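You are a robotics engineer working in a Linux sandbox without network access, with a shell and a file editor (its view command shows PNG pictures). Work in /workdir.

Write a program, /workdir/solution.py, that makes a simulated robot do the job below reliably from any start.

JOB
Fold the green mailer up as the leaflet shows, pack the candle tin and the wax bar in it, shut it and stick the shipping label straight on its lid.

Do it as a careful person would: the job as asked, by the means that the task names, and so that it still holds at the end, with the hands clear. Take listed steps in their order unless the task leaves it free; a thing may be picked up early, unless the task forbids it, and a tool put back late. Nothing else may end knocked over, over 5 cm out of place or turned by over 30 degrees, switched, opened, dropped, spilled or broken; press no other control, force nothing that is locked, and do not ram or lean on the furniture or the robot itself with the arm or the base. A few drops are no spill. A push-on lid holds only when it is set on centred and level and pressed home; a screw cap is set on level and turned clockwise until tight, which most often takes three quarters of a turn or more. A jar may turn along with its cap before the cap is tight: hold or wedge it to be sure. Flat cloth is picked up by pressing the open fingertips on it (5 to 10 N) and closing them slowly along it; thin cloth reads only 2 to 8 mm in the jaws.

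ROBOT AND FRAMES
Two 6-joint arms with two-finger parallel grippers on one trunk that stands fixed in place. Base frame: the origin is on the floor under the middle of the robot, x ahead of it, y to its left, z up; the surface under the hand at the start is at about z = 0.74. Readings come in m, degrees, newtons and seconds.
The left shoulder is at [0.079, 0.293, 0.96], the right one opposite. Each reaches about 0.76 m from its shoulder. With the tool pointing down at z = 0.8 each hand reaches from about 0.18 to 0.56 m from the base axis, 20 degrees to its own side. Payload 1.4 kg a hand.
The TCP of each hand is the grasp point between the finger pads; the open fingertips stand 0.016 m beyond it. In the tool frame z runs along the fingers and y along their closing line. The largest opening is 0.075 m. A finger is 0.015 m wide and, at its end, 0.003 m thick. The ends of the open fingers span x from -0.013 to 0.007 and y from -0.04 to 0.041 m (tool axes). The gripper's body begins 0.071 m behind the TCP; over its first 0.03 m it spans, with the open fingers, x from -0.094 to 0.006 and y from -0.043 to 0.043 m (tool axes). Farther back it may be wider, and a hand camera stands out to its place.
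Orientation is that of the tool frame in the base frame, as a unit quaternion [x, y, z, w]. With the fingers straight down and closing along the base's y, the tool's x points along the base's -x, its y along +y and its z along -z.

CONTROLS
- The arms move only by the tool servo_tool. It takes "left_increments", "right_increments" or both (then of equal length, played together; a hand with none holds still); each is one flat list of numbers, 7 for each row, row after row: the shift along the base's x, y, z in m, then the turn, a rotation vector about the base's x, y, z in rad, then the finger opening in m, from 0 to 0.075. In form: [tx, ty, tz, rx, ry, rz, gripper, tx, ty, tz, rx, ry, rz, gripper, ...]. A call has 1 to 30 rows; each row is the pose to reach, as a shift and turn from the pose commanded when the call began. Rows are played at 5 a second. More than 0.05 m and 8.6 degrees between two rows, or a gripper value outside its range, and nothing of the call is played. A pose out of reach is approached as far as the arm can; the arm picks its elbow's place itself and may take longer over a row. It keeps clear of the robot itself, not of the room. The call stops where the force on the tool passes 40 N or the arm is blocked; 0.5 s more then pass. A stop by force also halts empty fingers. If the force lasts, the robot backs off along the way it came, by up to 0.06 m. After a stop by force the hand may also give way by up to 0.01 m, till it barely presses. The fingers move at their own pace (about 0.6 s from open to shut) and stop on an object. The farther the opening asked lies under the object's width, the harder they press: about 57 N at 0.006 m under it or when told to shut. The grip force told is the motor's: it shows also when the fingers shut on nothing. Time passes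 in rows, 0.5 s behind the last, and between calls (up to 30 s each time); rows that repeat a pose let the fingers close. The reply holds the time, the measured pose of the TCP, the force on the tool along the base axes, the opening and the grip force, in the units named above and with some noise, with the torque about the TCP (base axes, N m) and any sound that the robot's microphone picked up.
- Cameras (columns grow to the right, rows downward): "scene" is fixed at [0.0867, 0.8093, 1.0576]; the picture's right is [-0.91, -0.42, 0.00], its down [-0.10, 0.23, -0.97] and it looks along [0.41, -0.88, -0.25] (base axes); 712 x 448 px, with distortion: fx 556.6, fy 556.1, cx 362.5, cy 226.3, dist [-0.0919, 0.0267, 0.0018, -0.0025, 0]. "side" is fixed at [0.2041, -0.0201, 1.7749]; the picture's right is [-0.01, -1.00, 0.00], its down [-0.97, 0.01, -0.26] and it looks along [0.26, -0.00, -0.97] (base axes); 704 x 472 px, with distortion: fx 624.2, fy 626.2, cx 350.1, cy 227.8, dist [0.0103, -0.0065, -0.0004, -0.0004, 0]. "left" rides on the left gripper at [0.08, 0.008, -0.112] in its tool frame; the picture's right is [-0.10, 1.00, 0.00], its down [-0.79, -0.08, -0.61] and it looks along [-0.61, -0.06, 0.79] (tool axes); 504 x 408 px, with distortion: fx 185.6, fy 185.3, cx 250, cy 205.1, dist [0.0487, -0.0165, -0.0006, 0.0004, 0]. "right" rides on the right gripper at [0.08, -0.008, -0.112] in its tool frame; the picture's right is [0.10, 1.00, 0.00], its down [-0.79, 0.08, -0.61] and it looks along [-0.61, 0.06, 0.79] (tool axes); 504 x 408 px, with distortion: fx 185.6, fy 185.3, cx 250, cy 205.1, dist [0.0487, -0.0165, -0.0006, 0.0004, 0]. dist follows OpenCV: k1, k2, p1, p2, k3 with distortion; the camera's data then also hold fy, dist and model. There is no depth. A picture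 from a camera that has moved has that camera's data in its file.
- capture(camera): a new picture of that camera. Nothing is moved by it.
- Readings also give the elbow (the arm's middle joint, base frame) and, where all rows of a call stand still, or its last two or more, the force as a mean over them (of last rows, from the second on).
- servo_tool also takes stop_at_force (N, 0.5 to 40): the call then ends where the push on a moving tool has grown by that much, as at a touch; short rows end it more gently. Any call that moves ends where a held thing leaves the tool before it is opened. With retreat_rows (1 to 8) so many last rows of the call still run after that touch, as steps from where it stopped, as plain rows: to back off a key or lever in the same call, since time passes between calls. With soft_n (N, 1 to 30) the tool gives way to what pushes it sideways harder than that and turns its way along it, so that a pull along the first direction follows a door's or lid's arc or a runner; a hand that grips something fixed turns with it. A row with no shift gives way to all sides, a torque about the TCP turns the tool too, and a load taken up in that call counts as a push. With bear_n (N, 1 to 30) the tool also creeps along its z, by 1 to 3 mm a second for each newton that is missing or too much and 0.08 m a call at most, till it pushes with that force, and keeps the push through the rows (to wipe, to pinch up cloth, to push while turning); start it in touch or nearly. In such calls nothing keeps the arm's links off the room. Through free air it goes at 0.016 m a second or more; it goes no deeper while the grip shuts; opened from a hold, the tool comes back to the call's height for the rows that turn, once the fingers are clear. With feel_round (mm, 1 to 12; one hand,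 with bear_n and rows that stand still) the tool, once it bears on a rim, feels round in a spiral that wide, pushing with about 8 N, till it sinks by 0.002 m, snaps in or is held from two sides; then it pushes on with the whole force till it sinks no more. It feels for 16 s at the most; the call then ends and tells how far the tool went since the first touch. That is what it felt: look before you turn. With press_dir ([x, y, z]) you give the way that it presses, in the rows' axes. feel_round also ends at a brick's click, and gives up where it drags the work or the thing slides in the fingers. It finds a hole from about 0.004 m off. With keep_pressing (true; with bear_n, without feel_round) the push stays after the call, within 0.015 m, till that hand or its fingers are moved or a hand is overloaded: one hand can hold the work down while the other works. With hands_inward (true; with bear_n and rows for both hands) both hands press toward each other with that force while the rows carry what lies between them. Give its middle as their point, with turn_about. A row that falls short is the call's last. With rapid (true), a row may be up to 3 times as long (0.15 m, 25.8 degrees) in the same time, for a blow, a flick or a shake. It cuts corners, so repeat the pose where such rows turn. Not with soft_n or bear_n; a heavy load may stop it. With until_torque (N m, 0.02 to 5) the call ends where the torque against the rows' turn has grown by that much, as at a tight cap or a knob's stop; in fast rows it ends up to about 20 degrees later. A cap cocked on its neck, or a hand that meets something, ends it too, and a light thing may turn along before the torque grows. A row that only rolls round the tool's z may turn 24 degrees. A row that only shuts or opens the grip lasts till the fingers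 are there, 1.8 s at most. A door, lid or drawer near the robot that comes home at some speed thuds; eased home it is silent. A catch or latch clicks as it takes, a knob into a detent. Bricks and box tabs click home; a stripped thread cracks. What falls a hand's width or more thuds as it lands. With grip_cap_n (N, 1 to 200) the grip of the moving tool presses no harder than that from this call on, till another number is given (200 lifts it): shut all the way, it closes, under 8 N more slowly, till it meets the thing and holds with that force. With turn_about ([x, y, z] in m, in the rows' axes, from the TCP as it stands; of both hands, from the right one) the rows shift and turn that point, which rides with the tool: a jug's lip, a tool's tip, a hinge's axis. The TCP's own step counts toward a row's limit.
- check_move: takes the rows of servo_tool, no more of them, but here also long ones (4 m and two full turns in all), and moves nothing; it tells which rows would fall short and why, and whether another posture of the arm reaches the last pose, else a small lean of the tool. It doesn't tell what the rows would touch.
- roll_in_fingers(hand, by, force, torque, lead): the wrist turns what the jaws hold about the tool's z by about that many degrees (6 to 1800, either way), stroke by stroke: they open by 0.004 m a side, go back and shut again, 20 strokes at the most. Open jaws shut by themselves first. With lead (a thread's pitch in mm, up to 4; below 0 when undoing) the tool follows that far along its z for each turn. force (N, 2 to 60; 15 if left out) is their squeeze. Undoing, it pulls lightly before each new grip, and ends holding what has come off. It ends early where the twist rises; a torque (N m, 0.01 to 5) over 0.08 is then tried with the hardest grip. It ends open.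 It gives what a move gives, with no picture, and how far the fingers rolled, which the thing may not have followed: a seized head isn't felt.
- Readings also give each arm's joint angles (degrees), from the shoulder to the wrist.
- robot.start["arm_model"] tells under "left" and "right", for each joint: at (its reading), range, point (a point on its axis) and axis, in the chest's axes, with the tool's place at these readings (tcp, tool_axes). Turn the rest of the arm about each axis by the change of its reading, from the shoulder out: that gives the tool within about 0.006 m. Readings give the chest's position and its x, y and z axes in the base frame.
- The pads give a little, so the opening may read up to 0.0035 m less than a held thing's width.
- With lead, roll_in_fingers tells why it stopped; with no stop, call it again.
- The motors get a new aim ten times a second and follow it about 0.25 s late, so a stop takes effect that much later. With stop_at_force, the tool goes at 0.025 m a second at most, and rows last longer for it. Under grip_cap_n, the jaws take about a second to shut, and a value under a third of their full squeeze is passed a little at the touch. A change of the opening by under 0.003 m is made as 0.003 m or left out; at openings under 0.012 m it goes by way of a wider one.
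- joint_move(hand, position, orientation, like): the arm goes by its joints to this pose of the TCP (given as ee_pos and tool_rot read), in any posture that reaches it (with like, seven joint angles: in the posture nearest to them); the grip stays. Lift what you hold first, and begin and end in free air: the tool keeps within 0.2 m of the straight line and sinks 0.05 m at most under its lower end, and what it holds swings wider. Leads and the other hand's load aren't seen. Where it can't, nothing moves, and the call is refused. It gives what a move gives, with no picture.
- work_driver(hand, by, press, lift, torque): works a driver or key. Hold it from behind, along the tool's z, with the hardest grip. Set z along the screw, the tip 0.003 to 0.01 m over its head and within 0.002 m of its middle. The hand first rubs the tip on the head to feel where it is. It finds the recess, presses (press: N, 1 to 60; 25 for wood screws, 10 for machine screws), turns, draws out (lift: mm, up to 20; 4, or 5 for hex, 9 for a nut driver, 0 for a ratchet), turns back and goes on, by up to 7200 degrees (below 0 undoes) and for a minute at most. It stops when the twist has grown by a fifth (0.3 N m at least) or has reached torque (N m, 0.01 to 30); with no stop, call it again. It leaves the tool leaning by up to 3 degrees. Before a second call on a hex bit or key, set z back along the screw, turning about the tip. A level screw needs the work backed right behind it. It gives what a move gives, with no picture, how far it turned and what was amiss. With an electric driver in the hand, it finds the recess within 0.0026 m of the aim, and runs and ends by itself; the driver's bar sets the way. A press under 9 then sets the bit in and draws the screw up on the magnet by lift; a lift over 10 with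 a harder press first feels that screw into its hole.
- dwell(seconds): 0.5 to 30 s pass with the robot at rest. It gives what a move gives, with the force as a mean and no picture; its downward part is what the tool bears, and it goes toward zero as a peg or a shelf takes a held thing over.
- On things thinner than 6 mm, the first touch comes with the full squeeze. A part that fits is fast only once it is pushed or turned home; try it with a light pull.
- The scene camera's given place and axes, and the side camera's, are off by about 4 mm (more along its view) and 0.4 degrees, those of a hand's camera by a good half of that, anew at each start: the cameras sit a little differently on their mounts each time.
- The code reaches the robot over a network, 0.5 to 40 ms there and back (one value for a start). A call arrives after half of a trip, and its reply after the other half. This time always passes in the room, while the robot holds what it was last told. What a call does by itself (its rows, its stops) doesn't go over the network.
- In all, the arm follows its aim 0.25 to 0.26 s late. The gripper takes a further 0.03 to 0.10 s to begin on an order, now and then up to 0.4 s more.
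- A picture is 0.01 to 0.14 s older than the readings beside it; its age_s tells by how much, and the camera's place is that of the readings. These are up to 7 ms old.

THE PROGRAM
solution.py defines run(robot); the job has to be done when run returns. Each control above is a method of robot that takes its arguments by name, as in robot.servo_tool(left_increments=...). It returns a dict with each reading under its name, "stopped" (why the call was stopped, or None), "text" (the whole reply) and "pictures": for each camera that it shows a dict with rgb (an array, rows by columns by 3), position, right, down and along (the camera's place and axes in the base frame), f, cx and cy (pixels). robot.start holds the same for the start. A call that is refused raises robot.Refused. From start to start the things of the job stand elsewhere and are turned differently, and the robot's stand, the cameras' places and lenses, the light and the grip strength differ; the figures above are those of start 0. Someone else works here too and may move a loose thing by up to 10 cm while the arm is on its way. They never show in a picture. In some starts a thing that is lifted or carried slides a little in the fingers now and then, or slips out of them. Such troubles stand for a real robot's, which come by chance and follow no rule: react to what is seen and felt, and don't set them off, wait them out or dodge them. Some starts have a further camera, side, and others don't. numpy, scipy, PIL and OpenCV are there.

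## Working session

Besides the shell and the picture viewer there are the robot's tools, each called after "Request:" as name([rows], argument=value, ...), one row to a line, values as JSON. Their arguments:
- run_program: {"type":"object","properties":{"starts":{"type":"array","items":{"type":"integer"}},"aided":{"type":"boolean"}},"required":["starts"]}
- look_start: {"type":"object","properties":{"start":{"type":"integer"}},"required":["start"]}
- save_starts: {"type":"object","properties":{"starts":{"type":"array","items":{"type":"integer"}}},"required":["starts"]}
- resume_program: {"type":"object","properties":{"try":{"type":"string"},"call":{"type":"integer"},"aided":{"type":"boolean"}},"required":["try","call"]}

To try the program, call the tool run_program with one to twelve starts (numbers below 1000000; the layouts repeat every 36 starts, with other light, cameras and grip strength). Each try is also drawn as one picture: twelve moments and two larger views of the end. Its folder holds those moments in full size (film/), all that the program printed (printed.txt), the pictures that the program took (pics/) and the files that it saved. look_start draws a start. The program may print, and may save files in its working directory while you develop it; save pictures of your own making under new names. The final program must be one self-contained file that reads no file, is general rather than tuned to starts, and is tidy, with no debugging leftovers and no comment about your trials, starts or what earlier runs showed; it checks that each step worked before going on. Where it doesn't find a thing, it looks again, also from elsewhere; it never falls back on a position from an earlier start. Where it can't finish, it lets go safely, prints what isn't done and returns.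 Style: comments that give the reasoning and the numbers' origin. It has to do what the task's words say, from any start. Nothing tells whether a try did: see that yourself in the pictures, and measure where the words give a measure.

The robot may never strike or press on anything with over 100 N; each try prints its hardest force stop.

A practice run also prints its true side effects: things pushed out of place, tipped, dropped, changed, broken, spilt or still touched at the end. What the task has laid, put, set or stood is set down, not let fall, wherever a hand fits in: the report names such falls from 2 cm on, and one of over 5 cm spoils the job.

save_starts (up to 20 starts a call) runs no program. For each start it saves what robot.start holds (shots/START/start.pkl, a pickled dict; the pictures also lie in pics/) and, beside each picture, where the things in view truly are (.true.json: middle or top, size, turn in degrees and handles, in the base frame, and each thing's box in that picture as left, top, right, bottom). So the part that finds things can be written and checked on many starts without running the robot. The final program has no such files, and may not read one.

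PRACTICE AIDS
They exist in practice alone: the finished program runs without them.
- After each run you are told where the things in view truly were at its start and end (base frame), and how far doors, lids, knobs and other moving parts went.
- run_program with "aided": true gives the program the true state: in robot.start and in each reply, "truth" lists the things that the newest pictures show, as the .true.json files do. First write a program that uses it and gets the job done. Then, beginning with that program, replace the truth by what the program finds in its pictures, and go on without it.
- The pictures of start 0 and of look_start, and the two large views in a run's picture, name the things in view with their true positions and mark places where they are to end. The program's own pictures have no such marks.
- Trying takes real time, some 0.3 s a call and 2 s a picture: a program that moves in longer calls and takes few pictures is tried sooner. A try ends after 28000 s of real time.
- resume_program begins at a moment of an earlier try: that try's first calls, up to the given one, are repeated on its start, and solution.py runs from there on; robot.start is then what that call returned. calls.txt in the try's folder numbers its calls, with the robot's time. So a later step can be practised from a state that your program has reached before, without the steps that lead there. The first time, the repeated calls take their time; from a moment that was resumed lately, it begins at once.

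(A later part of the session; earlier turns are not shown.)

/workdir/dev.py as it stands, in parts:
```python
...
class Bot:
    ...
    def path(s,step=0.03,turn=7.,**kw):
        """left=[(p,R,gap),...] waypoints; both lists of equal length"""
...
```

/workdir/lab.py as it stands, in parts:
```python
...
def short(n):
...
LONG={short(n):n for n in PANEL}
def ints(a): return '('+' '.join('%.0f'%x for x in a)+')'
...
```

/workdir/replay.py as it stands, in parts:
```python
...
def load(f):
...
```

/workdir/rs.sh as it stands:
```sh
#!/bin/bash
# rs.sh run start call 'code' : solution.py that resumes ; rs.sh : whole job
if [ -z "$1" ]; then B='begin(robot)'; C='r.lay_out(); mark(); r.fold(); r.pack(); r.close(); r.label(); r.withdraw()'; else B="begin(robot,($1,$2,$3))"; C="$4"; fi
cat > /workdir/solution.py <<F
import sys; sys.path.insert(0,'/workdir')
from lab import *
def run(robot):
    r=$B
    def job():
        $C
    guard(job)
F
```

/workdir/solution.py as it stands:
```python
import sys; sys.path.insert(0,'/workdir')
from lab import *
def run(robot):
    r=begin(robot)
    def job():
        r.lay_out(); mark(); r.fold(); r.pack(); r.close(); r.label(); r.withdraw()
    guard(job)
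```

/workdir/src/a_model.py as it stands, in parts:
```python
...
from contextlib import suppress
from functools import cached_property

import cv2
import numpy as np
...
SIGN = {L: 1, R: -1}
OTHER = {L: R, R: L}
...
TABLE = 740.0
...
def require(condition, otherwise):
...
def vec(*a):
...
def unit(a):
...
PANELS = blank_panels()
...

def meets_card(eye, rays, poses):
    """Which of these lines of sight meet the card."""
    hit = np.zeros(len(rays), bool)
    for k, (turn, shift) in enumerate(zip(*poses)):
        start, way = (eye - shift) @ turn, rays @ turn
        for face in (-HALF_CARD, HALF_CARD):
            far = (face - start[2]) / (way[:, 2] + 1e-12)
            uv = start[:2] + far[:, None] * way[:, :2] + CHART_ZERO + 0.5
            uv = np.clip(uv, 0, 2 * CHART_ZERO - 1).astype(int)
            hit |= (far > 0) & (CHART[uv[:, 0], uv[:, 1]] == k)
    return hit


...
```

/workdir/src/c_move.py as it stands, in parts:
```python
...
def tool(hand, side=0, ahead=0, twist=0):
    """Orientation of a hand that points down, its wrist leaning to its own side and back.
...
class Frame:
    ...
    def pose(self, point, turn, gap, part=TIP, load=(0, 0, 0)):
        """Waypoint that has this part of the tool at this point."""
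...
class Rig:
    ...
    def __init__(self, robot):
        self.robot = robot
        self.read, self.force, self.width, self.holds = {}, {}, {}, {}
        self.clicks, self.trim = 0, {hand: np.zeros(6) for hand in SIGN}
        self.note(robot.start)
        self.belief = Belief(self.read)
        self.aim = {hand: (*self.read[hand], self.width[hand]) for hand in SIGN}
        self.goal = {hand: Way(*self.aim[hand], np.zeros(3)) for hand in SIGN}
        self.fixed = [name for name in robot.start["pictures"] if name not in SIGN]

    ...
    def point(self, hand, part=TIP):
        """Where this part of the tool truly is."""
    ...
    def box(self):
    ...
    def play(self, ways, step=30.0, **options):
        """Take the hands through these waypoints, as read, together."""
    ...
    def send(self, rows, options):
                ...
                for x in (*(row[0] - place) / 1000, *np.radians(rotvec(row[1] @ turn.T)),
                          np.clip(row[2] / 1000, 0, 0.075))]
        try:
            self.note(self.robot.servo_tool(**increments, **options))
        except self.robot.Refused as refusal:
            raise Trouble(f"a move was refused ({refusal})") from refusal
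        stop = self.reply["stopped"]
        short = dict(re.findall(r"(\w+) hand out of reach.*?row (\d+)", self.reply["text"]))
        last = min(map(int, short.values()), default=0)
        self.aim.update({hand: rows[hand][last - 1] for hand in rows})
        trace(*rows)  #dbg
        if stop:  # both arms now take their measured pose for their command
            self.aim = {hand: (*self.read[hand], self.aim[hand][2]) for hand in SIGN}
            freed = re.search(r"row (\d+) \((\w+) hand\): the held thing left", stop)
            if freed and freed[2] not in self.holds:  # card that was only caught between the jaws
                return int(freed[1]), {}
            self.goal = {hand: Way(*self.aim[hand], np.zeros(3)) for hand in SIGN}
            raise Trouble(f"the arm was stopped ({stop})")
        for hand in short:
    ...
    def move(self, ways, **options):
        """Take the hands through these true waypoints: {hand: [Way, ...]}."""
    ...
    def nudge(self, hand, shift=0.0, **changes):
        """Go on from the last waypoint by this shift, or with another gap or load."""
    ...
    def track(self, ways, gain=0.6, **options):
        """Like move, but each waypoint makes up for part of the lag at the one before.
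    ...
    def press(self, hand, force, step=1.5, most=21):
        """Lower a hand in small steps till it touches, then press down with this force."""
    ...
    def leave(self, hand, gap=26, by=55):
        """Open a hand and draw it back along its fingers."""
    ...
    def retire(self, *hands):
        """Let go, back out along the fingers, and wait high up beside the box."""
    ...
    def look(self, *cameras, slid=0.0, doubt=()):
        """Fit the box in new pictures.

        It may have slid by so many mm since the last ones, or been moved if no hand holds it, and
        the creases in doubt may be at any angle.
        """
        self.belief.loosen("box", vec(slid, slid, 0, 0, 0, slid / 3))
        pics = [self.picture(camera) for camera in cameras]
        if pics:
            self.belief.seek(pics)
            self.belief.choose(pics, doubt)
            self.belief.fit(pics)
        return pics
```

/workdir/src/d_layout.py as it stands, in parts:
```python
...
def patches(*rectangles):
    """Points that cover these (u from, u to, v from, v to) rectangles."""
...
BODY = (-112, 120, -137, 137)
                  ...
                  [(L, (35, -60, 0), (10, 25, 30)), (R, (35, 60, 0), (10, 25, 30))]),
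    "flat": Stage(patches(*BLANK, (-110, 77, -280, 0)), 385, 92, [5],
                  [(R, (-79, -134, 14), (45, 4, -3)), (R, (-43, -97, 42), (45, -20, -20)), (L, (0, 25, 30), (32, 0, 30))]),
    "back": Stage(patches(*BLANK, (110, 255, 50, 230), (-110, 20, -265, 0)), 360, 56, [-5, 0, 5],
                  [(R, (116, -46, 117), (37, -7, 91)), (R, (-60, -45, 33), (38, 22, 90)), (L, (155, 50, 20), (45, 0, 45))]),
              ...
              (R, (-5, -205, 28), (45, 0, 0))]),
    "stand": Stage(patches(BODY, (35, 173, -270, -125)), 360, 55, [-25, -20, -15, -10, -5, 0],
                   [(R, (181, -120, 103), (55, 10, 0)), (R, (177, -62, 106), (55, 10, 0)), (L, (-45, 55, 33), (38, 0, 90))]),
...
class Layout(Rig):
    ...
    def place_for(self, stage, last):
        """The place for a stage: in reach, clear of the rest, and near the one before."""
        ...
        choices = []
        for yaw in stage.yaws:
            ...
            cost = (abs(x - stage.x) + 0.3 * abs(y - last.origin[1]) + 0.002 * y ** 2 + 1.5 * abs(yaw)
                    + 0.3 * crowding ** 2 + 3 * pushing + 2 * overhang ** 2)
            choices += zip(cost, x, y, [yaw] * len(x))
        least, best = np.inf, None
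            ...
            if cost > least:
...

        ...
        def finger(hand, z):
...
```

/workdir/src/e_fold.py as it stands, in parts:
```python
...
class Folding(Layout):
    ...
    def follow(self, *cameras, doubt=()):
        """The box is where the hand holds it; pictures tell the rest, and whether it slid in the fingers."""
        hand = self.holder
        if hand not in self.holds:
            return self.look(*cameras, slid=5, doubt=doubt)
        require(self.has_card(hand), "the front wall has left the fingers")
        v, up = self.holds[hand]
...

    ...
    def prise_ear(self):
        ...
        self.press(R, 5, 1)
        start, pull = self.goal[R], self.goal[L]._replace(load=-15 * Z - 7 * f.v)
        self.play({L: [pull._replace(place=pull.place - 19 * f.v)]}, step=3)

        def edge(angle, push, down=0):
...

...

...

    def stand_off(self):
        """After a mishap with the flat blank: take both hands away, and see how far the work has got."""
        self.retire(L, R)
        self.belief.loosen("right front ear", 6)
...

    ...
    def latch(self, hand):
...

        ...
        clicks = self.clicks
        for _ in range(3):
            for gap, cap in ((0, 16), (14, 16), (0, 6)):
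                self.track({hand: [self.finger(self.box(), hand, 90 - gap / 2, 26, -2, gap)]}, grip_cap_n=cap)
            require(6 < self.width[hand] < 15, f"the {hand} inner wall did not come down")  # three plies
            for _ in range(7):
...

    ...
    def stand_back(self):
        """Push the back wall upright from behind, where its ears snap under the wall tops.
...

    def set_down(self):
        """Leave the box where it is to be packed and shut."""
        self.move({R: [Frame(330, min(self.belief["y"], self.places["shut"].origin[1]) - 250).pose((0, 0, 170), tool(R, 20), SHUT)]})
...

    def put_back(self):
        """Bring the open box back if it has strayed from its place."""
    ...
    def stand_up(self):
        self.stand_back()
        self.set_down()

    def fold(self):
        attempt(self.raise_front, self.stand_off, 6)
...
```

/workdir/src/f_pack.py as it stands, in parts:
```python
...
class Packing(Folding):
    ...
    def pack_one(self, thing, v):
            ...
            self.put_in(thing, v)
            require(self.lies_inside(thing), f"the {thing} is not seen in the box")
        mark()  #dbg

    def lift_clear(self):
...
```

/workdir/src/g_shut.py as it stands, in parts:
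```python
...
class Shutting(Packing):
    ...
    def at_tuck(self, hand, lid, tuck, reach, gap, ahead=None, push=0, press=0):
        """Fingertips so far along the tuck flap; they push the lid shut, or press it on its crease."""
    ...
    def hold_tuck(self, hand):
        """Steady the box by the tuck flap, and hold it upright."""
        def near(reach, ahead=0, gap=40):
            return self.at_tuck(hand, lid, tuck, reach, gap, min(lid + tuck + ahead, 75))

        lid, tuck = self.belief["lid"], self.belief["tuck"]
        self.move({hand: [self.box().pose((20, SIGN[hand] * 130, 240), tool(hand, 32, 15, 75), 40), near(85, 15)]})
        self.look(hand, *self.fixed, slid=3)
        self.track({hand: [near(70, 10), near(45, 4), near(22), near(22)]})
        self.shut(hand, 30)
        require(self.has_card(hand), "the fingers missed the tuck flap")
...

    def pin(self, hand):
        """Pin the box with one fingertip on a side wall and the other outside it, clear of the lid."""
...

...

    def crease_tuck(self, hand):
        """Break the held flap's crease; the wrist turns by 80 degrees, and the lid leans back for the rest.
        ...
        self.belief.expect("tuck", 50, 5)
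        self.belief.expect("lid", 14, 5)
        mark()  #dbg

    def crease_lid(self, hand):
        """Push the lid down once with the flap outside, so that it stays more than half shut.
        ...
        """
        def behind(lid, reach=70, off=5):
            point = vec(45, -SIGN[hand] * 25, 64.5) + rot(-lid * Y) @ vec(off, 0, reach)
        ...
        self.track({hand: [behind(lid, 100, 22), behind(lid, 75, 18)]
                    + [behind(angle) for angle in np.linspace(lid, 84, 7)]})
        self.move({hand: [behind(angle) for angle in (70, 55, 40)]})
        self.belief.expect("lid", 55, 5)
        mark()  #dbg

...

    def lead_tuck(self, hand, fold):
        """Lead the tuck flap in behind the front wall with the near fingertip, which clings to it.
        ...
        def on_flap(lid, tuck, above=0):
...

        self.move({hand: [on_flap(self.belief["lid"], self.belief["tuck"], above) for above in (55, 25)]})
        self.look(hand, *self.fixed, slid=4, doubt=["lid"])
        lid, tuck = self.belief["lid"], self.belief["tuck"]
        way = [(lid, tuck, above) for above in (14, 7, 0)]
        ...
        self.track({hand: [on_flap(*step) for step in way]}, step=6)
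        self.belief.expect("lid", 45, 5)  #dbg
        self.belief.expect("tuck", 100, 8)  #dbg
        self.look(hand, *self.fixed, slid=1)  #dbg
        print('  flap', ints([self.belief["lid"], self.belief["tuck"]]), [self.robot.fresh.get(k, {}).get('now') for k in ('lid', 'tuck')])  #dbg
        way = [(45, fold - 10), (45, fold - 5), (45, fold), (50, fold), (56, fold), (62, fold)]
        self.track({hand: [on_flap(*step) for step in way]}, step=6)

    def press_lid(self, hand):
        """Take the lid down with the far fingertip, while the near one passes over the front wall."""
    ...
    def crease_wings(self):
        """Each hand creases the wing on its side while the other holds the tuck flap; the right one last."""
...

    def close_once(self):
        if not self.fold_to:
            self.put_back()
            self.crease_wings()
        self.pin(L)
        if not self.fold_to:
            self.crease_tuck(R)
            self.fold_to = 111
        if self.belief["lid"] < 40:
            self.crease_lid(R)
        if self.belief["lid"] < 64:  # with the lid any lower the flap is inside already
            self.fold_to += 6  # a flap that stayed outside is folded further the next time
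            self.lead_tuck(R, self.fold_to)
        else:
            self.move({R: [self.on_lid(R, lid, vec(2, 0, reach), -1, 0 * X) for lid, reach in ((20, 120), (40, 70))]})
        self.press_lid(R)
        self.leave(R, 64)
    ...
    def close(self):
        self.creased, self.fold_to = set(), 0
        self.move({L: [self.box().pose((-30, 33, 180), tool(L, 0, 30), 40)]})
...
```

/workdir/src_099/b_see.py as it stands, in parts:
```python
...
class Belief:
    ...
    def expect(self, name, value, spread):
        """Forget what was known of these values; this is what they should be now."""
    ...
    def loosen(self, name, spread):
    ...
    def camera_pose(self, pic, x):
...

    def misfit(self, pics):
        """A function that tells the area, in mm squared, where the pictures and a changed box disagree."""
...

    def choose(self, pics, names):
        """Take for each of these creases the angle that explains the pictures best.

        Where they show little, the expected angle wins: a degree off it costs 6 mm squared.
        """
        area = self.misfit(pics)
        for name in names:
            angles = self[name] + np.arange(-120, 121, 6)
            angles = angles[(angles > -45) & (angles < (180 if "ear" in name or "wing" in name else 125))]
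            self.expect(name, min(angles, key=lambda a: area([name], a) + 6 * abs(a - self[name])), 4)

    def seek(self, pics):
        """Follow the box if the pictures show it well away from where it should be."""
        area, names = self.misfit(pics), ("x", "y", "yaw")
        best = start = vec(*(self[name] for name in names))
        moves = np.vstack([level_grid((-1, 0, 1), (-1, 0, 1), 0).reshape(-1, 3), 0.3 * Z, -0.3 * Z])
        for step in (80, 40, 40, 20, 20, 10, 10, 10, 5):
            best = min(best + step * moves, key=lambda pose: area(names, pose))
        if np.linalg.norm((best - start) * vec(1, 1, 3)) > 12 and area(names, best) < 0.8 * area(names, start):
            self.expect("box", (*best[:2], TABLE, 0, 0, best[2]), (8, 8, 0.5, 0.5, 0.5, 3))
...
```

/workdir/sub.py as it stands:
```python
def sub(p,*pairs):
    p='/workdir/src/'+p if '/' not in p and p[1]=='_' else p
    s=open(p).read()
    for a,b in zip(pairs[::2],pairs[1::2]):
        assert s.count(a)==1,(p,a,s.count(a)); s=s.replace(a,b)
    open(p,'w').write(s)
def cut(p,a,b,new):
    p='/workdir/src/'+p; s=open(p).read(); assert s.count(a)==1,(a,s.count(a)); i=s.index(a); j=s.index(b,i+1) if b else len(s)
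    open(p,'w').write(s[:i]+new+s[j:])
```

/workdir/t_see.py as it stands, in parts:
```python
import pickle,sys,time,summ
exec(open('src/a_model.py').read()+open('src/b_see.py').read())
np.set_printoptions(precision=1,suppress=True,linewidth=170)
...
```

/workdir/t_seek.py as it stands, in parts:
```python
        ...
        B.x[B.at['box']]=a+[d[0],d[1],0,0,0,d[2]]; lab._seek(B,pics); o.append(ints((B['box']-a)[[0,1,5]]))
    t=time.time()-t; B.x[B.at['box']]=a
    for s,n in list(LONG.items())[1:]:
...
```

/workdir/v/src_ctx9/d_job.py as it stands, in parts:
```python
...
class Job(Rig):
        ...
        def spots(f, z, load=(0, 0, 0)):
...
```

```bash
cd /workdir; cat lab.py
```

```text
"""development wrapper: builds the sources, logs, keeps pictures"""
import glob,sys,pickle,os,re
for _f in sorted(glob.glob('/workdir/src/*.py')): exec(compile(open(_f).read(),_f,'exec'))
np.set_printoptions(precision=1,suppress=True,linewidth=200)
DRY=False; TRUTH={}; RIG=None
SH={'green mailer ':'','left':'L','right':'R',' front ear':'fe',' back ear':'be',' inner wall':'in',' outer wall':'out',' wall top':'top',' lid wing':'wing','front wall':'F','back wall':'B','tuck flap':'tuck',' inner':'in',' outer':'out',' top':'top',' wing':'wing','front':'F','back':'B'}
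def short(n):
    for k,v in SH.items(): n=n.replace(k,v)
    return n
LONG={short(n):n for n in PANEL}
def ints(a): return '('+' '.join('%.0f'%x for x in a)+')'
LAST={}
def boxof(m): return vec(*(1000*vec(*m['centre'])-[0,0,741.5]),m['tilt'],(m['yaw']+270)%360-180)
def state(rig,now):
    B=rig.belief; o=[]
    for s,n in list(LONG.items())[1:]:
        t=now.get(s,{}).get('now'); e=B[n]
        if t is not None and abs(t-e)>4: o.append('%s=%.0f/%.0f'%(s,e,t)+('?' if B.spread(n)>3 else ''))
    m=now.get('green mailer'); b=B['box']
    return ' '.join(o)+(' box'+ints(b-[0,0,TABLE,0,0,0]) if not m else ' err'+ints([*(b[:3]-[0,0,TABLE]-boxof(m)[:3]),b[3],b[4],b[5]-boxof(m)[4]]))
def tstate(now,force=()):
    o=[]
    for s,t in now.items():
        if 'now' in t and abs(t['now']-LAST.get(s,0))>(1.5 if s not in force else -1): o.append('%s=%.0f'%(s,t['now'])); LAST[s]=t['now']
    m=now.get('green mailer')
    if m and np.abs(boxof(m)-LAST.get('box',0)).max()>2.1: LAST['box']=boxof(m); o.append(ints(boxof(m)))
    for n in ('candle tin','wax bar'):
        if m and n in now:
            b=boxof(m); p=(rot(-b[4]*Z)@(1000*vec(*now[n]['centre'])-[b[0],b[1],743]))
            if abs(p[1])<90 and np.abs(p[:2]-LAST.get(n,0)).max()>2.5: LAST[n]=p[:2]; o.append(n[:3]+ints(p[:2]))
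    t=now.get('shipping label')
    if t:
        p=np.r_[1000*vec(*t['centre'])-[0,0,740],t['yaw']+90,t['tilt'],1000*np.diff(t['foot_top_z'])]
        if 'label' in LAST and np.abs(p-LAST['label']).max()>1.1:
            b=LAST.get('box',np.zeros(5)); q=p.copy()
            if np.linalg.norm(p[:2]-b[:2])<120: q[:2]=(rot(-b[4]*Z)@np.r_[p[:2]-b[:2],0])[:2]; q[3]-=b[4]
            o.append('lab'+ints(q)); LAST['label']=p
        LAST.setdefault('label',p)
    return ' '.join(o)
_seek=Belief.seek; _choose=Belief.choose
def seek(self,pics):
    if DRY: return
    a=self['box'].copy(); _seek(self,pics)
    if np.abs(a-self['box']).max()>1: print('  SEEK',RIG.robot.n,ints(self['box']-a))
def choose(self,pics,names):
    if DRY: return
    a=[self[n] for n in names]; _choose(self,pics,names)
    if names: print('  chose',RIG.robot.n,*['%s %.0f>%.0f/%.0f'%(short(n),b,self[n],RIG.robot.fresh.get(short(n),{}).get('now',np.nan)) for n,b in zip(names,a)])
Belief.seek=seek; Belief.choose=choose
def line():
    f=sys._getframe()
    while f and ('c_move' in f.f_code.co_filename or 'lab.py' in f.f_code.co_filename or 'dry.py' in f.f_code.co_filename or f.f_code.co_name=='servo_tool' or f.f_code.co_filename=='<string>'): f=f.f_back
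    return '%s:%d'%(f.f_code.co_name,f.f_lineno) if f else ''
def overlay(B,pic,name):
    k=2 if pic.camera in SIGN else 3
    im=cv2.resize(pic.rgb[:,:,::-1],None,fx=k,fy=k,interpolation=cv2.INTER_CUBIC); T,S=B.poses()
    pa,pt,_=B.outline(pic); P=np.einsum('nij,nj->ni',T[pa],pt)+S[pa]
    for p in pic.project(P): cv2.circle(im,tuple(int(x) for x in (p+0.5)*k),1,(0,0,255),-1)
    if pic.camera not in SIGN:
        c=(pic.project(B['box'][:3]+50*Z)*k).astype(int); x=np.clip(c[0]-504,0,im.shape[1]-1008); y=np.clip(c[1]-408,0,im.shape[0]-816); im=im[y:y+816,x:x+1008]
    os.makedirs('ov',exist_ok=True); cv2.imwrite('ov/%s.jpg'%name,im)
class Spy:
    def __init__(s,robot): s.r=robot; s.start=robot.start; s.Refused=robot.Refused; s.n=0; s.now={}; s.fresh={}
    def __getattr__(s,name):
        def call(**kw):
            r=getattr(s.r,name)(**kw); s.n+=1
            if r.get('truth'):
                s.now={short(t['name']):t for t in r['truth']}; TRUTH.update(s.now); s.fresh.update(s.now)
            if name!='capture':
                s.fresh=dict(s.now)
                ex={k:v for k,v in r.items() if not k.startswith(('chest','truth','pictures','text','time','stopped','stops so')) and not k.endswith(('_ee_pos','_tool_rot','force','_torque','_gap','angles','_elbow','z of')) and v}
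                if ex: print('  EXTRA',s.n,line(),str(ex)[:170])
                if r['stopped']: print('  STOP',s.n,line(),r['stopped'][17:75].replace('the ',''))
            return r
        return call
_fit=Belief.fit
def fit(self,pics):
    if DRY or not pics: return 999
    before=pickle.dumps((self.x,self.cov,self.posture)); n=_fit(self,pics); s=RIG.robot
    print('  see',s.n,line(),n,state(RIG,s.fresh),tstate(s.fresh))
    for p in pics: overlay(self,p,'%03d_%s'%(s.n,p.camera))
    pickle.dump((before,[(p.camera,p.rgb,p.focal,p.centre,p.read,getattr(p,'joints',None),getattr(p,'strain',None)) for p in pics],dict(s.fresh)),open('ov/%03d.pkl'%s.n,'wb'))
    return n
Belief.fit=fit
def st(tag,*hands,only=None):
    r=RIG; f=r.box(); o=[]
    for h in hands: o.append('%s%s lag%s F%s g%.0f/%.0fN'%(h[0],ints(f.local(r.point(h))),ints(r.goal[h].place-r.read[h][0]),ints(r.force[h]),r.width[h],r.reply[h+'_grip_force']))
    print(tag,r.robot.n,*o,'|',tstate(r.robot.now))
def snap(*cams):
    """pictures that are only looked at"""
    if DRY: return
    for c in cams or RIG.fixed:
        p=Picture(c,RIG.robot.capture(camera=c)['pictures'][c])
        if c in SIGN: p.joints=joint_axes(c,*RIG.read[c]); p.strain=strain(*p.joints,RIG.read[c][0],RIG.goal[c].load)
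        p.turn,p.eye=RIG.belief.camera_pose(p,RIG.belief.x); overlay(RIG.belief,p,'%03d_%s'%(RIG.robot.n,c))
    print('  snap',RIG.robot.n,tstate(RIG.robot.fresh))
def mark():
    """state for resuming after the last call"""
    if not DRY: pickle.dump({k:v for k,v in RIG.__dict__.items() if k not in('robot','reply')},open('mark%03d.pkl'%RIG.robot.n,'wb')); print('MARK',RIG.robot.n,line())
def begin(robot,resume=None,cls=None):
    global RIG
    cls=cls or globals().get('Job',Rig)
    if not DRY: sys.stdout=open('log.txt','w',buffering=1)
    spy=Spy(robot)
    if resume:
        RIG=cls.__new__(cls); RIG.__dict__.update(pickle.load(open(glob.glob('/workdir/runs/%03d_start%d/mark%03d.pkl'%resume)[0],'rb'))); RIG.robot=spy; spy.n=resume[2]
        RIG.__dict__.setdefault('trim',{h:np.zeros(6) for h in SIGN})
        if DRY: robot.st={h:(RIG.aim[h][0]/1000,RIG.aim[h][1],RIG.aim[h][2]/1000) for h in SIGN}
    else: RIG=cls(spy)
    return RIG
VERB=set()
def tline(*hands):
    r=RIG; f=r.box(); who=line()
    if not DRY and who.split(':')[0] in VERB: print(' t',r.robot.n,*['%s%s F%s'%(h[0],ints(f.local(r.point(h))),ints(r.force[h])) for h in hands],tstate(r.robot.now))
def true_spot(name,yaw=None):
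    from laymap import truth
    os.chdir('/workdir'); t=TRUTH.get(name) or truth(26)[name]; os.chdir(HERE)
    return Frame(1000*t['centre'][0],1000*t['centre'][1],t['yaw'] if yaw is None else yaw)
HERE=os.getcwd()
def things():
    f=RIG.box()
    print('  things',*['%s%s y%.0f t%.0f'%(n[:3],ints(f.local(1000*vec(*t['centre']))),t['yaw']-f.yaw,t['tilt']) for n,t in RIG.robot.now.items() if n in('wax bar','candle tin','shipping label')])

def verdict():
    if DRY: return
    snap(*RIG.fixed); T=RIG.robot.fresh; m=TRUTH.get('green mailer'); t=TRUTH.get('shipping label'); b=boxof(m)
    print('END',RIG.robot.n,'lab'+ints([*(rot(-b[4]*Z)@(1000*vec(*t['centre'])-[b[0],b[1],740])),wrap(t['yaw']+90-b[4])]),*['%s=%.0f'%(k,TRUTH[k]['now']) for k in('lid','tuck','F','B','Lwing','Rwing') if k in TRUTH])
def guard(job):
    """short report of a crash"""
    import traceback
    try: job(); verdict()
    except Trouble as e: print('TROUBLE',e)
    except Exception as e:
        if DRY: raise
        print('CRASH',repr(e),[(f.name,f.lineno) for f in traceback.extract_tb(e.__traceback__)][1:])

def failed(t): print('  FAILED',RIG.robot.n,str(t)[:90],[(f.name,f.lineno) for f in __import__('traceback').extract_tb(t.__traceback__) if 'c_move' not in f.filename][-1])
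def saw(thing,score,p,yaw):
    if score is not None: saw.score=score
    if score is None or score<LEAST_SCORE[thing]:
        t=TRUTH.get('shipping label' if thing==LABEL else thing)
        print('  saw',RIG.robot.n,thing[:3],'%.2f'%saw.score,ints([*p[:2],yaw]),'err'+ints([*(p[:2]-1000*vec(*t['centre'][:2])),0 if thing==TIN else wrap(2*(yaw-t['yaw']-90*(thing==LABEL)))/2]) if t else '')
def planned():
    r=RIG; print('plan edge %.0f'%r.edge,*['%s%s%.0f/%.0f'%(k[:2],ints([*f.origin[:2],f.yaw][:2+(f.yaw!=0)]),min(99,r.clear[cells(f.place(STAGES[k].room))].min()),min(leeway(h,f.pose(p,tool(h,*a),0)) for h,p,a in STAGES[k].poses)) for k,f in r.places.items()])
    if not DRY:
        im=np.stack([np.clip(r.clear*6,0,255),np.clip(r.clear*6,0,255)*(r.work>6),np.clip(r.clear*6,0,255)],-1).astype(np.uint8)
        for t in(TIN,WAX): i,j=cells(r.spots[t].origin); cv2.circle(im,(int(j),int(i)),RADIUS[t]//4,(0,0,255),1)
        os.makedirs('ov',exist_ok=True); cv2.imwrite('ov/map.jpg',im[::-1,::-1])

def trace(*hands):
    if DRY: return
    r=RIG; m=r.robot.now.get('green mailer'); f=r.box(); o=[]
    if m: b=boxof(m); f=Frame(b[0],b[1],b[4])
    for h in SIGN:
        if h in hands or r.goal[h].load.any() or h in r.holds:
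            o.append('%s%s~%sF%sg%.0f'%(h[0].upper() if h in hands else h[0],ints(f.local(r.point(h))),ints(r.goal[h].place-r.read[h][0]),ints(r.force[h]),r.width[h]))
    print('t',r.robot.n,line(),*o,'|',tstate(r.robot.now))
```

```bash
cd /workdir; cp -r src src_100; cat > /tmp/e.py <<'EOF'
import sys; sys.path.insert(0,'/workdir')
from sub import *
sub('a_model.py','from functools import cached_property\n','from functools import cached_property\nfrom itertools import product\n')
cut('b_see.py','    def choose(self, pics, names):','    def seek(self, pics):','''    def choose(self, pics, names):
        """Take for these creases the angles that together explain the pictures best.

        Where they show little, the expected angles win: a degree off them costs 6 mm squared.
        """
        area = self.misfit(pics)
        best = expected = vec(*(self[name] for name in names))
        most = vec(*(180 if "ear" in name or "wing" in name else 125 for name in names))
        for steps in (range(-126, 127, 18), range(-12, 13, 6)):
            trials = best + np.array(list(product(steps, repeat=len(names))))
            best = min(trials[np.all((trials > -45) & (trials < most), 1)],
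                       key=lambda angles: area(names, angles) + 6 * np.abs(angles - expected).sum())
        for name, angle in zip(names, best):
            self.expect(name, angle, 4)

''')
sub('c_move.py','''            self.belief.seek(pics)
            self.belief.choose(pics, doubt)
''','''            self.belief.seek(pics)
            if doubt:
                self.belief.choose(pics, doubt)
''',
'''        self.clicks, self.trim = 0, {hand: np.zeros(6) for hand in SIGN}
''','''        self.clicks, self.cramped, self.trim = 0, False, {hand: np.zeros(6) for hand in SIGN}
''',
'''        last = min(map(int, short.values()), default=0)
''','''        last = min(map(int, short.values()), default=0)
        self.cramped |= "meet the robot's body" in self.reply["text"]
''')
sub('d_layout.py','385, 92, [5],','385, 92, [5, 10, 15, 20],','360, 56, [-5, 0, 5],','360, 56, [-5, 0, 5, 10, 15],',
'''patches(BODY, (35, 173, -270, -125)), 360''','''patches(BODY, (35, 173, -270, -125), (-10, 75, -225, -125)), 360''',
'''                    + 0.3 * crowding ** 2 + 3 * pushing + 2 * overhang ** 2)
''','''                    + 0.3 * crowding ** 2 + 3 * pushing + 2 * overhang ** 2 + 8 * (stage.x - 25 - x).clip(0) ** 2)
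''')
sub('e_fold.py','''        start, pull = self.goal[R], self.goal[L]._replace(load=-15 * Z - 7 * f.v)
        self.play({L: [pull._replace(place=pull.place - 19 * f.v)]}, step=3)
''','''        start = self.goal[R]
        for most in (31, 34):  # the left hand backs the push, and has to stay under the 40 N stop
            self.play({L: [self.goal[L]._replace(place=self.goal[L].place - 9.5 * f.v, load=-15 * Z - 7 * f.v)]}, 3)
            for _ in range(4):
                if np.linalg.norm(self.force[L]) > most:
                    self.nudge(L, 1.5 * Z)
''',
'''    def stand_off(self):
        """After a mishap with the flat blank: take both hands away, and see how far the work has got."""
''','''    def work_farther_out(self):
        """Where an arm has come too near the robot's body, the folding moves away from it."""
        for stage in self.places.keys() - {"turn", "shut"}:
            self.places[stage].origin += 15 * self.cramped * X
        self.cramped = False

    def stand_off(self):
        """After a mishap with the flat blank: take both hands away, and see how far the work has got."""
        self.work_farther_out()
''',
'''        hand = self.holder
        self.retire(OTHER[hand])
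''','''        hand = self.holder
        self.work_farther_out()
        self.retire(OTHER[hand])
''',
'''        for _ in range(3):
            for gap, cap in ((0, 16), (14, 16), (0, 6)):
                self.track({hand: [self.finger(self.box(), hand, 90 - gap / 2, 26, -2, gap)]}, grip_cap_n=cap)
''','''        for v in (91, 95, 99, 93, 87):
            for gap, cap in ((0, 16), (14, 16), (0, 6)):
                self.track({hand: [self.finger(self.box(), hand, v - gap / 2, 26, -2, gap)]}, grip_cap_n=cap)
''',
'''    def set_down(self):
''','''    def pin(self, hand, doubt=()):
        """Press on a side wall with one fingertip, the other outside it, clear of the lid."""
        def corner(back):
            way = self.box().pose((-22, SIGN[hand] * 88, 67), tool(hand, 50), 12, vec(0, -SIGN[hand] * 6, 16))
            return way._replace(place=way.place - back * way.turn[:, 2])

        self.move({hand: [corner(80), corner(25)]})
        self.look(hand, *self.fixed, slid=3, doubt=doubt)
        self.track({hand: [corner(back) for back in (20, 12, 6, 2, 1)]})
        self.press(hand, 20, 1)
        require(self.point(hand)[2] > TABLE + 52, "the finger missed the side wall")

    def seat_right_wall(self):
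        """Press the wall's top level.  The left one gets this press when the box is pinned for shutting."""
        with suppress(Trouble):
            self.pin(R)
        self.leave(R, 12)
        self.belief.expect("right top", 90, 2)
        self.belief.expect("right inner", 89, 2)

    def set_down(self):
''',
'''        self.stand_back()
        self.set_down()
''','''        self.stand_back()
        self.seat_right_wall()
        self.set_down()
''')
sub('f_pack.py','''f"the {thing} is not seen in the box")
''','''f"the {thing} is not seen in the box")
        self.spots[thing] = self.box()
''')
cut('g_shut.py','    def pin(self, hand):','    def crease_tuck(self, hand):','')
sub('g_shut.py','''        def near(reach, ahead=0, gap=40):
            return self.at_tuck(hand, lid, tuck, reach, gap, min(lid + tuck + ahead, 75))

        lid, tuck = self.belief["lid"], self.belief["tuck"]
''','''        def near(reach, ahead=0, gap=56):
            lid, tuck = self.belief["lid"], self.belief["tuck"]
            return self.at_tuck(hand, lid, tuck, reach, gap, min(lid + tuck + ahead, 75))

''',
'''        self.look(hand, *self.fixed, slid=3)
        self.track({hand: [near(70, 10), near(45, 4), near(22), near(22)]})
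''','''        self.belief.loosen("lid", 4)
        self.belief.loosen("tuck", 4)
        self.look(hand, *self.fixed, slid=3)
        self.track({hand: [near(70, 10), near(45, 4), near(22), near(22, gap=30)]})
''',
'''        self.belief.expect("lid", 14, 5)
''','''        self.belief.expect("lid", 14, 5)
        self.creased.add("tuck")
''',
'def behind(lid, reach=70, off=5):','def behind(lid, reach=70, off=2):',
'np.linspace(lid, 84, 7)','np.linspace(lid, 86, 7)',
'''        self.move({hand: [behind(angle) for angle in (70, 55, 40)]})
        self.belief.expect("lid", 55, 5)
''','''        self.move({hand: [behind(angle) for angle in (70, 55, 35)]})
        self.belief.expect("lid", 45, 6)
''',
'def lead_tuck(self, hand, fold):','def lead_tuck(self, hand):',
'''        self.move({hand: [on_flap(self.belief["lid"], self.belief["tuck"], above) for above in (55, 25)]})
        self.look(hand, *self.fixed, slid=4, doubt=["lid"])
''','''        self.move({hand: [on_flap(self.belief["lid"] - 5, self.belief["tuck"] - 5, above) for above in (55, 30)]})
        self.belief.loosen("tuck", 5)
        self.look(hand, *self.fixed, slid=4, doubt=["lid"])
''')
cut('g_shut.py','        self.belief.expect("lid", 45, 5)  #dbg','        way = [(45, fold - 10)','''        self.belief.expect("lid", 45, 5)
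        self.belief.expect("tuck", 100, 8)
        self.look(hand, *self.fixed, slid=1, doubt=["lid", "tuck"])
        print('  flap', ints([self.belief["lid"], self.belief["tuck"]]), [self.robot.fresh.get(k, {}).get('now') for k in ('lid', 'tuck')])  #dbg
        require(self.belief["lid"] > 30 and self.belief["tuck"] > 78, "the finger lost the tuck flap")
        fold = self.fold_to + 0.7 * np.clip(100 - self.belief["tuck"], -10, 12)  # as the finger is seen to be off
        self.fold_to += 5  # a flap that stays outside is folded further the next time
''')
cut('g_shut.py','    def close_once(self):','        else:\n            self.move({R: [self.on_lid','''    def close_once(self):
        if "tuck" in self.creased:
            self.pin(L)
        else:
            self.put_back()
            self.crease_wings()
            self.pin(L, ["left wing", "right wing"])
            self.creased = {side for side in SIGN if self.belief[side + " wing"] > 70}
            require(len(self.creased) == 2, "a wing stayed out")
            self.crease_tuck(R)
        if self.belief["lid"] < 33:
            self.crease_lid(R)
        if self.belief["lid"] < 64:  # with the lid any lower the flap is inside already
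            self.lead_tuck(R)
''')
sub('g_shut.py','self.creased, self.fold_to = set(), 0','self.creased, self.fold_to = set(), 115')
EOF
python3 /tmp/e.py; grep -h "flap (" runs/100_start*/log.txt | tr '\n' ';'
cat > t_choose.py <<'EOF'
import sys,re,time,glob
from replay import *
from multiprocessing import Pool
def one(a):
    d,n,names,exp=a
    B,pics,T=load('%s/ov/%03d.pkl'%(d,n))
    for p in pics: p.turn,p.eye=B.camera_pose(p,B.x)
    old=[B[LONG[k]] for k in names]
    for k,e in zip(names,exp): B.expect(LONG[k],e,5)
    t=time.time(); lab._choose(B,pics,[LONG[k] for k in names]); t=time.time()-t
    new=[B[LONG[k]] for k in names]; tr=[T.get(k,{}).get('now',np.nan) for k in names]
    return d[-2:],n,names,old,new,tr,t
jobs=[]
for d in sorted(glob.glob('/workdir/runs/%03d_start*'%int(sys.argv[1]))):
    for l in open(d+'/log.txt'):
        if l.startswith('  chose'):
            m=re.findall(r'(\w+) (-?\d+)>',l)
            if len(m)>1: jobs.append((d,int(l.split()[1]),[a for a,b in m],[float(b) for a,b in m]))
        if l.startswith('  see') and 'lead_tuck' in l: last=int(l.split()[1])
        if l.startswith('  flap'): jobs.append((d,last,['lid','tuck'],[45,100]))
R_=Pool(8).map(one,jobs); print(len(R_),'time',np.mean([r[-1] for r in R_]))
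for d,n,names,old,new,tr,t in R_:
    if np.nanmax(np.abs(vec(*new)-tr))>9 or np.nanmax(np.abs(vec(*old)-tr))>14: print(d,n,*names,ints(old),ints(new),ints(tr))
EOF
OMP_NUM_THREADS=1 python3 t_choose.py 100 2>&1 | tail -40
```

```text
  flap (43 96) [42.1, 98.0];  flap (45 96) [45.9, 94.6];  flap (47 90) [47.4, 89.1];  flap (42 101) [44.2, 99.4];  flap (47 88) [50.1, 86.1];  flap (46 94) [48.1, 92.9];  flap (45 92) [45.3, 92.5];  flap (42 96) [43.5, 96.2];  flap (24 104) [24.2, 56.7];71 time 28.450472744417862
11 408 Rfe Rbe (72 85) (72 79) (89 nan)
11 488 Rfe Rbe (71 88) (71 88) (89 nan)
11 773 lid tuck (103 90) (103 90) (92 88)
12 213 Lfe Lbe (72 71) (72 77) (78 65)
12 379 B lid (97 0) (103 -12) (91 5)
13 682 Lwing Rwing (104 101) (104 101) (93 91)
13 755 lid tuck (97 78) (97 78) (92 88)
15 483 Lwing Rwing (98 92) (98 92) (89 93)
15 557 lid tuck (103 90) (103 90) (92 88)
16 404 B lid (91 0) (97 -6) (91 5)
16 557 Lwing Rwing (98 109) (98 109) (92 92)
16 630 lid tuck (103 90) (97 78) (92 88)
18 340 Lfe Lbe (72 73) (72 73) (77 60)
18 503 B lid (97 0) (103 -12) (91 4)
18 748 lid tuck (103 90) (97 78) (92 88)
27 505 Lwing Rwing (104 85) (104 85) (93 90)
27 576 lid tuck (91 90) (97 78) (92 88)
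t5 280 Rfe Rbe (72 78) (72 78) (61 nan)
t9 446 Lfe Lbe (72 73) (72 73) (71 60)
t9 610 B lid (97 0) (109 -18) (91 9)
t9 765 Lwing Rwing (110 98) (110 98) (92 92)
t9 802 lid tuck (23 3) (29 -15) (23 -2)
t9 816 Lwing Rwing (106 96) (106 96) (92 92)
t9 859 lid tuck (45 100) (27 46) (24 57)
t9 884 lid tuck (91 90) (55 -12) (52 -6)
```

```bash
cd /workdir; nproc; cat > /tmp/e.py <<'EOF'
import sys; sys.path.insert(0,'/workdir')
from sub import *
sub('a_model.py','''def meets_card(eye, rays, poses):
    """Which of these lines of sight meet the card."""
    hit = np.zeros(len(rays), bool)
    for k, (turn, shift) in enumerate(zip(*poses)):
        start, way = (eye - shift) @ turn, rays @ turn
''','''def meets_card(eye, rays, poses, panels=range(len(PANELS))):
    """Which of these lines of sight meet these panels."""
    hit, (turns, shifts) = np.zeros(len(rays), bool), poses
    for k in panels:
        start, way = (eye - shifts[k]) @ turns[k], rays @ turns[k]
''')
cut('b_see.py','    def misfit(self, pics):','    def choose(self, pics, names):','''    def misfit(self, pics, names):
        """A function of these values that tells the area, in mm squared, where box and pictures disagree."""
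        def posed(values):
            x = self.x.copy()
            x[[self.at[name] for name in names]] = values
            return self.poses(x)

        def area(values):
            poses = posed(values)
            return sum(np.sum(meets_card(eye, rays, poses, np.flatnonzero(moving)) != card) * cell
                       for eye, rays, card, cell in views)

        views, moving = [], np.any(posed(1)[0] != posed(2)[0], (1, 2))
        for pic in pics:
            size = np.linalg.norm(self["box"][:3] - pic.eye) / pic.focal[0]
            stride = max(1, round(3.5 / size))
            card, bare = pic.card[::stride, ::stride], pic.bare[::stride, ::stride]
            rays = pic.rays(stride * np.argwhere(card | bare)[:, ::-1])
            near = np.linalg.norm(np.cross(unit(rays), self["box"][:3] - pic.eye), axis=1) < 270
            near &= ~meets_card(pic.eye, rays, self.poses(), np.flatnonzero(~moving))
            views.append((pic.eye, rays[near], card[card | bare][near], (stride * size) ** 2))
        return area

''')
sub('b_see.py','''        area = self.misfit(pics)
''','''        area = self.misfit(pics, names)
''','area(names, angles) + 6','area(angles) + 6',
'''        for name, angle in zip(names, best):
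            self.expect(name, angle, 4)
''','''        for name, angle in zip(names, best):
            if abs(angle - self[name]) > 12:  # anything less is left to the fit, which is finer
                self.expect(name, angle, 3)
            self.loosen(name, 4)
''',
'''        area, names = self.misfit(pics), ("x", "y", "yaw")
        best = start = vec(*(self[name] for name in names))
''','''        names = ("x", "y", "yaw")
        area = self.misfit(pics, names)
        best = start = vec(*(self[name] for name in names))
''','key=lambda pose: area(names, pose))','key=area)','area(names, best) < 0.8 * area(names, start)','area(best) < 0.8 * area(start)')
sub('t_choose.py'.join(['/workdir/','']),"t=time.time()-t\n","t=time.time()-t; lab._fit(B,pics)\n","time.time(); lab","time.process_time(); lab","t=time.time()-t;","t=time.process_time()-t;",">9 or np.nanmax(np.abs(vec(*old)-tr))>14",">6")
EOF
python3 /tmp/e.py; grep -n "misfit" src/*.py | wc -l; OMP_NUM_THREADS=1 python3 t_choose.py 100 2>&1 | tail -30
```

```text
2
3
71 time 1.5915930542676058
11 228 Lfe Lbe (72 69) (72 62) (80 62)
11 323 Rfe Rbe (72 61) (72 61) (80 nan)
11 408 Rfe Rbe (72 85) (72 84) (89 nan)
11 488 Rfe Rbe (71 88) (71 91) (89 nan)
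11 702 Lwing Rwing (92 92) (93 85) (94 92)
13 755 lid tuck (97 78) (101 90) (92 88)
16 557 Lwing Rwing (98 109) (92 101) (92 92)
18 437 Rfe Rbe (72 67) (72 74) (81 65)
27 348 B lid (97 0) (86 11) (91 3)
27 505 Lwing Rwing (104 85) (92 83) (93 90)
t5 280 Rfe Rbe (72 78) (71 74) (61 nan)
t9 765 Lwing Rwing (110 98) (107 96) (92 92)
t9 816 Lwing Rwing (106 96) (99 92) (92 92)
```

```bash
cd /workdir; cat t_plan.py | head -40; ls shots | tr '\n' ' '
```

```text
"""plans on the start pictures, and dry-runs the whole job with perfect perception"""
import sys,io,os,lab,dry
from t_cal import *
from laymap import truth
from t_range import F
from mont import mont
lab.DRY=True
def one(s):
    os.chdir('/workdir'); P,box=loadcal(s); T=truth(s); f=F(s); f.worst={}; out=sys.stdout; sys.stdout=buf=io.StringIO(); r=begin(f)
    r.belief.expect('box',box,1)
    r.spots={k:Frame(*1000*vec(*T[n]['centre'][:2]),wrap(2*(T[n]['yaw']+o))/2) for k,n,o in((TIN,'candle tin',0),(WAX,'wax bar',0),(LABEL,'shipping label',90))}
    r.map_table(list(P.values())); r.plan(); planned(); o=buf.getvalue().strip()[5:]; was={t:r.spots[t].origin for t in(TIN,WAX)}
    r.fit_blank=lambda p:True; r.locate=lambda t,*a:r.spots[t]; r.picture=lambda c:None; r.has=lambda t:True; r.has_card=lambda h:True; lab.require=lambda *a:0; r.slide=lambda w,f:r.play(w); r.label_in_hand=lambda:(0,0,0); ins=iter([0,1,0,1]); r.lies_inside=lambda t:(r.move({L:[r.at_thing(r.box().shifted(-15),115,60)]}),next(ins))[1]; lab.match=lambda *a:(1,0,0,0); r.press=lambda *a,**k:True; r.survey=r.plan=lambda:0
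    n=[0]; sh=r.shove
    def shove(t): n[0]+=1; sh(t)
    r.shove=shove
    try:
        r.lay_out(); o+=' shoves %d'%n[0]+''.join(' %s%s>%s'%(t[0],ints(was[t][:2]),ints(r.spots[t].origin[:2])) for t in was if np.linalg.norm(was[t]-r.spots[t].origin)>1)
        if FULL: r.fold(); r.pack(); r.close(); r.label(); r.withdraw(); o+=' %s'%(r.label_grip,)
    except Trouble as e: o+=' TROUBLE %s'%e
    sys.stdout=out
    return '%d %s '%(s,o)+' '.join('%s:%d%s'%(w,*v) for w,v in f.worst.items() if v[0]<0)
FULL=sys.argv[1]=='f'
if __name__=='__main__':
    for l in Pool(2).map(one,eval(sys.argv[2])): print(l)
0 1 10 11 12 13 136 137 138 139 14 140 141 142 143 144 145 146 147 148 149 15 150 151 152 153 154 155 16 17 18 19 2 20 21 22 23 24 25 26 27 28 29 3 30 31 32 33 34 35 4 5 6 7 8 9 
```

```bash
cd /workdir; cat dry.py | head -30; time WHO=1 OMP_NUM_THREADS=1 python3 t_plan.py f "[19,0,20,21,22,23,25,28,29,30,31,32,33,34,35]" 2>&1 | cut -c1-330
```

```text
"""dry run: follows the commands exactly and reports reach and collision margins"""
import sys,pickle,numpy as np,kin
from scipy.spatial.transform import Rotation as Rot
S,X=pickle.load(open('/workdir/spheres.pkl','rb'))
X=X.copy(); X[:,3]=np.maximum(X[:,3],[12 if s[0]=='hand' and abs(s[1][2])>40 else 0 for s in S])
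def spheres(h,p,R,g):
    q,F,m=kin.ik(h,p,R)
    return np.array([F[l][0]+F[l][1]@(c[:3]/1000+[0,sh*g/2,0]) for (l,_,_,sh),c in zip(S,X)]),q,m
RAD=X[:,3]/1000
from cfit0 import X0
def margins(st):
    a,qa,ma=spheres('left',*st['left']); b,qb,mb=spheres('right',*st['right'])
    arm=(np.linalg.norm(a[:,None]-b,axis=-1)-RAD[:,None]-RAD).min()*1000
    r0=X0[:,3]/1000
    body=[(np.maximum(c[:,0]-r0-0.152,c[:,2]-r0-0.9)).min()*1000 for c in(a,b)]
    global WHO; WHO=[S[np.maximum(c[:,0]-r0-0.152,c[:,2]-r0-0.9).argmin()][:2] for c in(a,b)]
    PL=np.array([[x,y,-70] for x in(-20,-90) for y in(-78,78)])/1000
    HW=np.array([[x,y,-52] for x in(6,-94) for y in(-43,43)]+[[100,0,-122]])/1000; tab=[]
    for i,h in enumerate(('left','right')):
        c=st[h][0]+PL@st[h][1].T; body[i]=min(body[i],np.maximum(c[:,0]-0.152,c[:,2]-0.92).min()*1000)
        tab.append((st[h][0]+HW@st[h][1].T)[:,2].min()*1000-745)
    return dict(jl=ma,jr=mb,arm=arm,bl=body[0],br=body[1],tl=tab[0],tr=tab[1]),qa,qb
class Fake:
    class Refused(Exception): pass
    def __init__(s,n):
        s.start=pickle.load(open(f'/workdir/shots/{n}/start.pkl','rb')); s.n=0
        s.st={h:(np.array(s.start[h+'_ee_pos']),Rot.from_quat(s.start[h+'_tool_rot']).as_matrix(),0.075) for h in('left','right')}
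    def rep(s):
        r=dict(s.start); r['stopped']=None
        for h,(p,R,g) in s.st.items():
19 edge 200 fl(360 100 15)12/37 ba(340 -40 10)8/17 le(380 -10 -10)16/16 ea(370 10)24/33 ri(375 30)20/24 st(360 30)84/19 sh(445 -10)88/7 shoves 1 w(308 245)>(566 332) (45, 58) take_label:-7br('hand', (90, 0, -122))l:39
0 edge 236 fl(385 0 5)23/41 ba(360 0)84/20 le(380 20)24/29 ea(370 20 -15)30/42 ri(375 20)20/24 st(360 40)28/19 sh(445 10)99/7 shoves 0 (15, 70) 
20 edge 340 fl(440 40 5)16/32 ba(395 20)36/4 le(405 50 5)20/42 ea(390 80)20/39 ri(415 80 -15)16/9 st(400 70 -5)48/12 sh(445 0)99/9 shoves 1 c(532 243)>(499 348) (45, 70) 
21 edge 352 fl(450 60 5)36/26 ba(405 10)54/-1 le(415 10)60/26 ea(410 10 -5)20/44 ri(415 10)68/22 st(410 10 -5)22/8 sh(445 10)99/7 shoves 1 w(569 405)>(503 404) (15, 70) 
22 edge 292 tu(430 -50)40/9 fl(395 -50 10)78/23 ba(360 -50)99/15 le(380 -50)79/29 ea(370 -50)23/32 ri(375 -50)73/24 st(360 -50)64/13 sh(445 -10)99/7 shoves 2 c(447 192)>(446 252) w(591 188)>(566 252) (15, 70) 
23 edge 332 fl(430 70 5)52/35 ba(390 20)37/7 le(395 50)20/33 ea(385 80)20/37 ri(395 80)16/15 st(385 50)36/7 sh(445 10)99/7 shoves 2 c(687 344)>(595 372) w(410 361)>(395 388) (15, 70) 
25 edge 288 fl(385 -60 5)44/32 ba(360 -60)84/14 le(380 -60)40/29 ea(365 -50 -5)20/33 ri(375 -50)56/24 st(360 -50 -5)24/27 sh(440 -40)99/2 shoves 0 (40, 70) view_lid:-2jl lay_label:-2jl withdraw:-2jl
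28 edge 288 fl(385 -60 5)49/32 ba(360 -60 10)99/14 le(380 -60)44/29 ea(370 0)24/33 ri(375 0)62/24 st(360 0)72/18 sh(445 0)99/9 shoves 1 w(644 167)>(502 284) (15, 70) 
29 edge 192 fl(360 -40 5)12/40 ba(360 -40 10)29/12 le(370 -40 -5)16/22 ea(370 -20 -20)20/29 ri(375 -20 -5)20/31 st(360 -20 -20)29/37 sh(445 -10)97/7 shoves 0 (45, 70) 
30 edge 292 fl(390 140 5)20/40 ba(360 70)52/12 le(380 70 -5)20/25 ea(370 70 -20)20/21 ri(375 70)16/21 st(360 70 -15)14/31 sh(445 20)20/5 shoves 0 (20, 70) 
31 edge 292 fl(390 0 5)17/40 ba(360 -30)97/18 le(380 -30 -5)20/30 ea(370 -10 -15)20/44 ri(375 -10 -5)36/30 st(360 10)18/18 sh(445 -10)99/7 shoves 1 w(627 271)>(566 268) (45, 70) 
32 edge 352 fl(450 10 5)20/27 ba(405 20)24/-1 le(415 20)44/26 ea(410 20 -10)16/46 ri(415 20)52/21 st(415 30 -10)16/20 sh(445 10)85/7 shoves 1 w(681 177)>(535 364) (15, 70) 
33 edge 280 fl(385 70 5)62/40 ba(360 70)99/12 le(380 70)48/29 ea(370 70 -10)38/39 ri(375 70)49/21 st(360 70)37/18 sh(445 10)99/7 shoves 0 (15, 70) 
34 edge 292 fl(390 70 5)38/40 ba(360 70)68/12 le(380 70)36/29 ea(370 70 -10)32/39 ri(375 70)52/21 st(360 80)20/17 sh(445 10)77/7 shoves 0 (15, 70) 
35 edge 348 fl(445 -60 5)28/19 ba(400 0)99/1 le(410 0)80/29 ea(405 -30 -5)14/44 ri(410 -30)49/26 st(410 -30 -5)34/5 sh(445 -10)99/7 shoves 2 c(451 144)>(451 284) w(645 107)>(571 300) (45, 70) 
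real	0m26.838s
user	0m49.918s
sys	0m1.680s
```

```bash
cd /workdir; ./rs.sh
```

```text
(no output)
```

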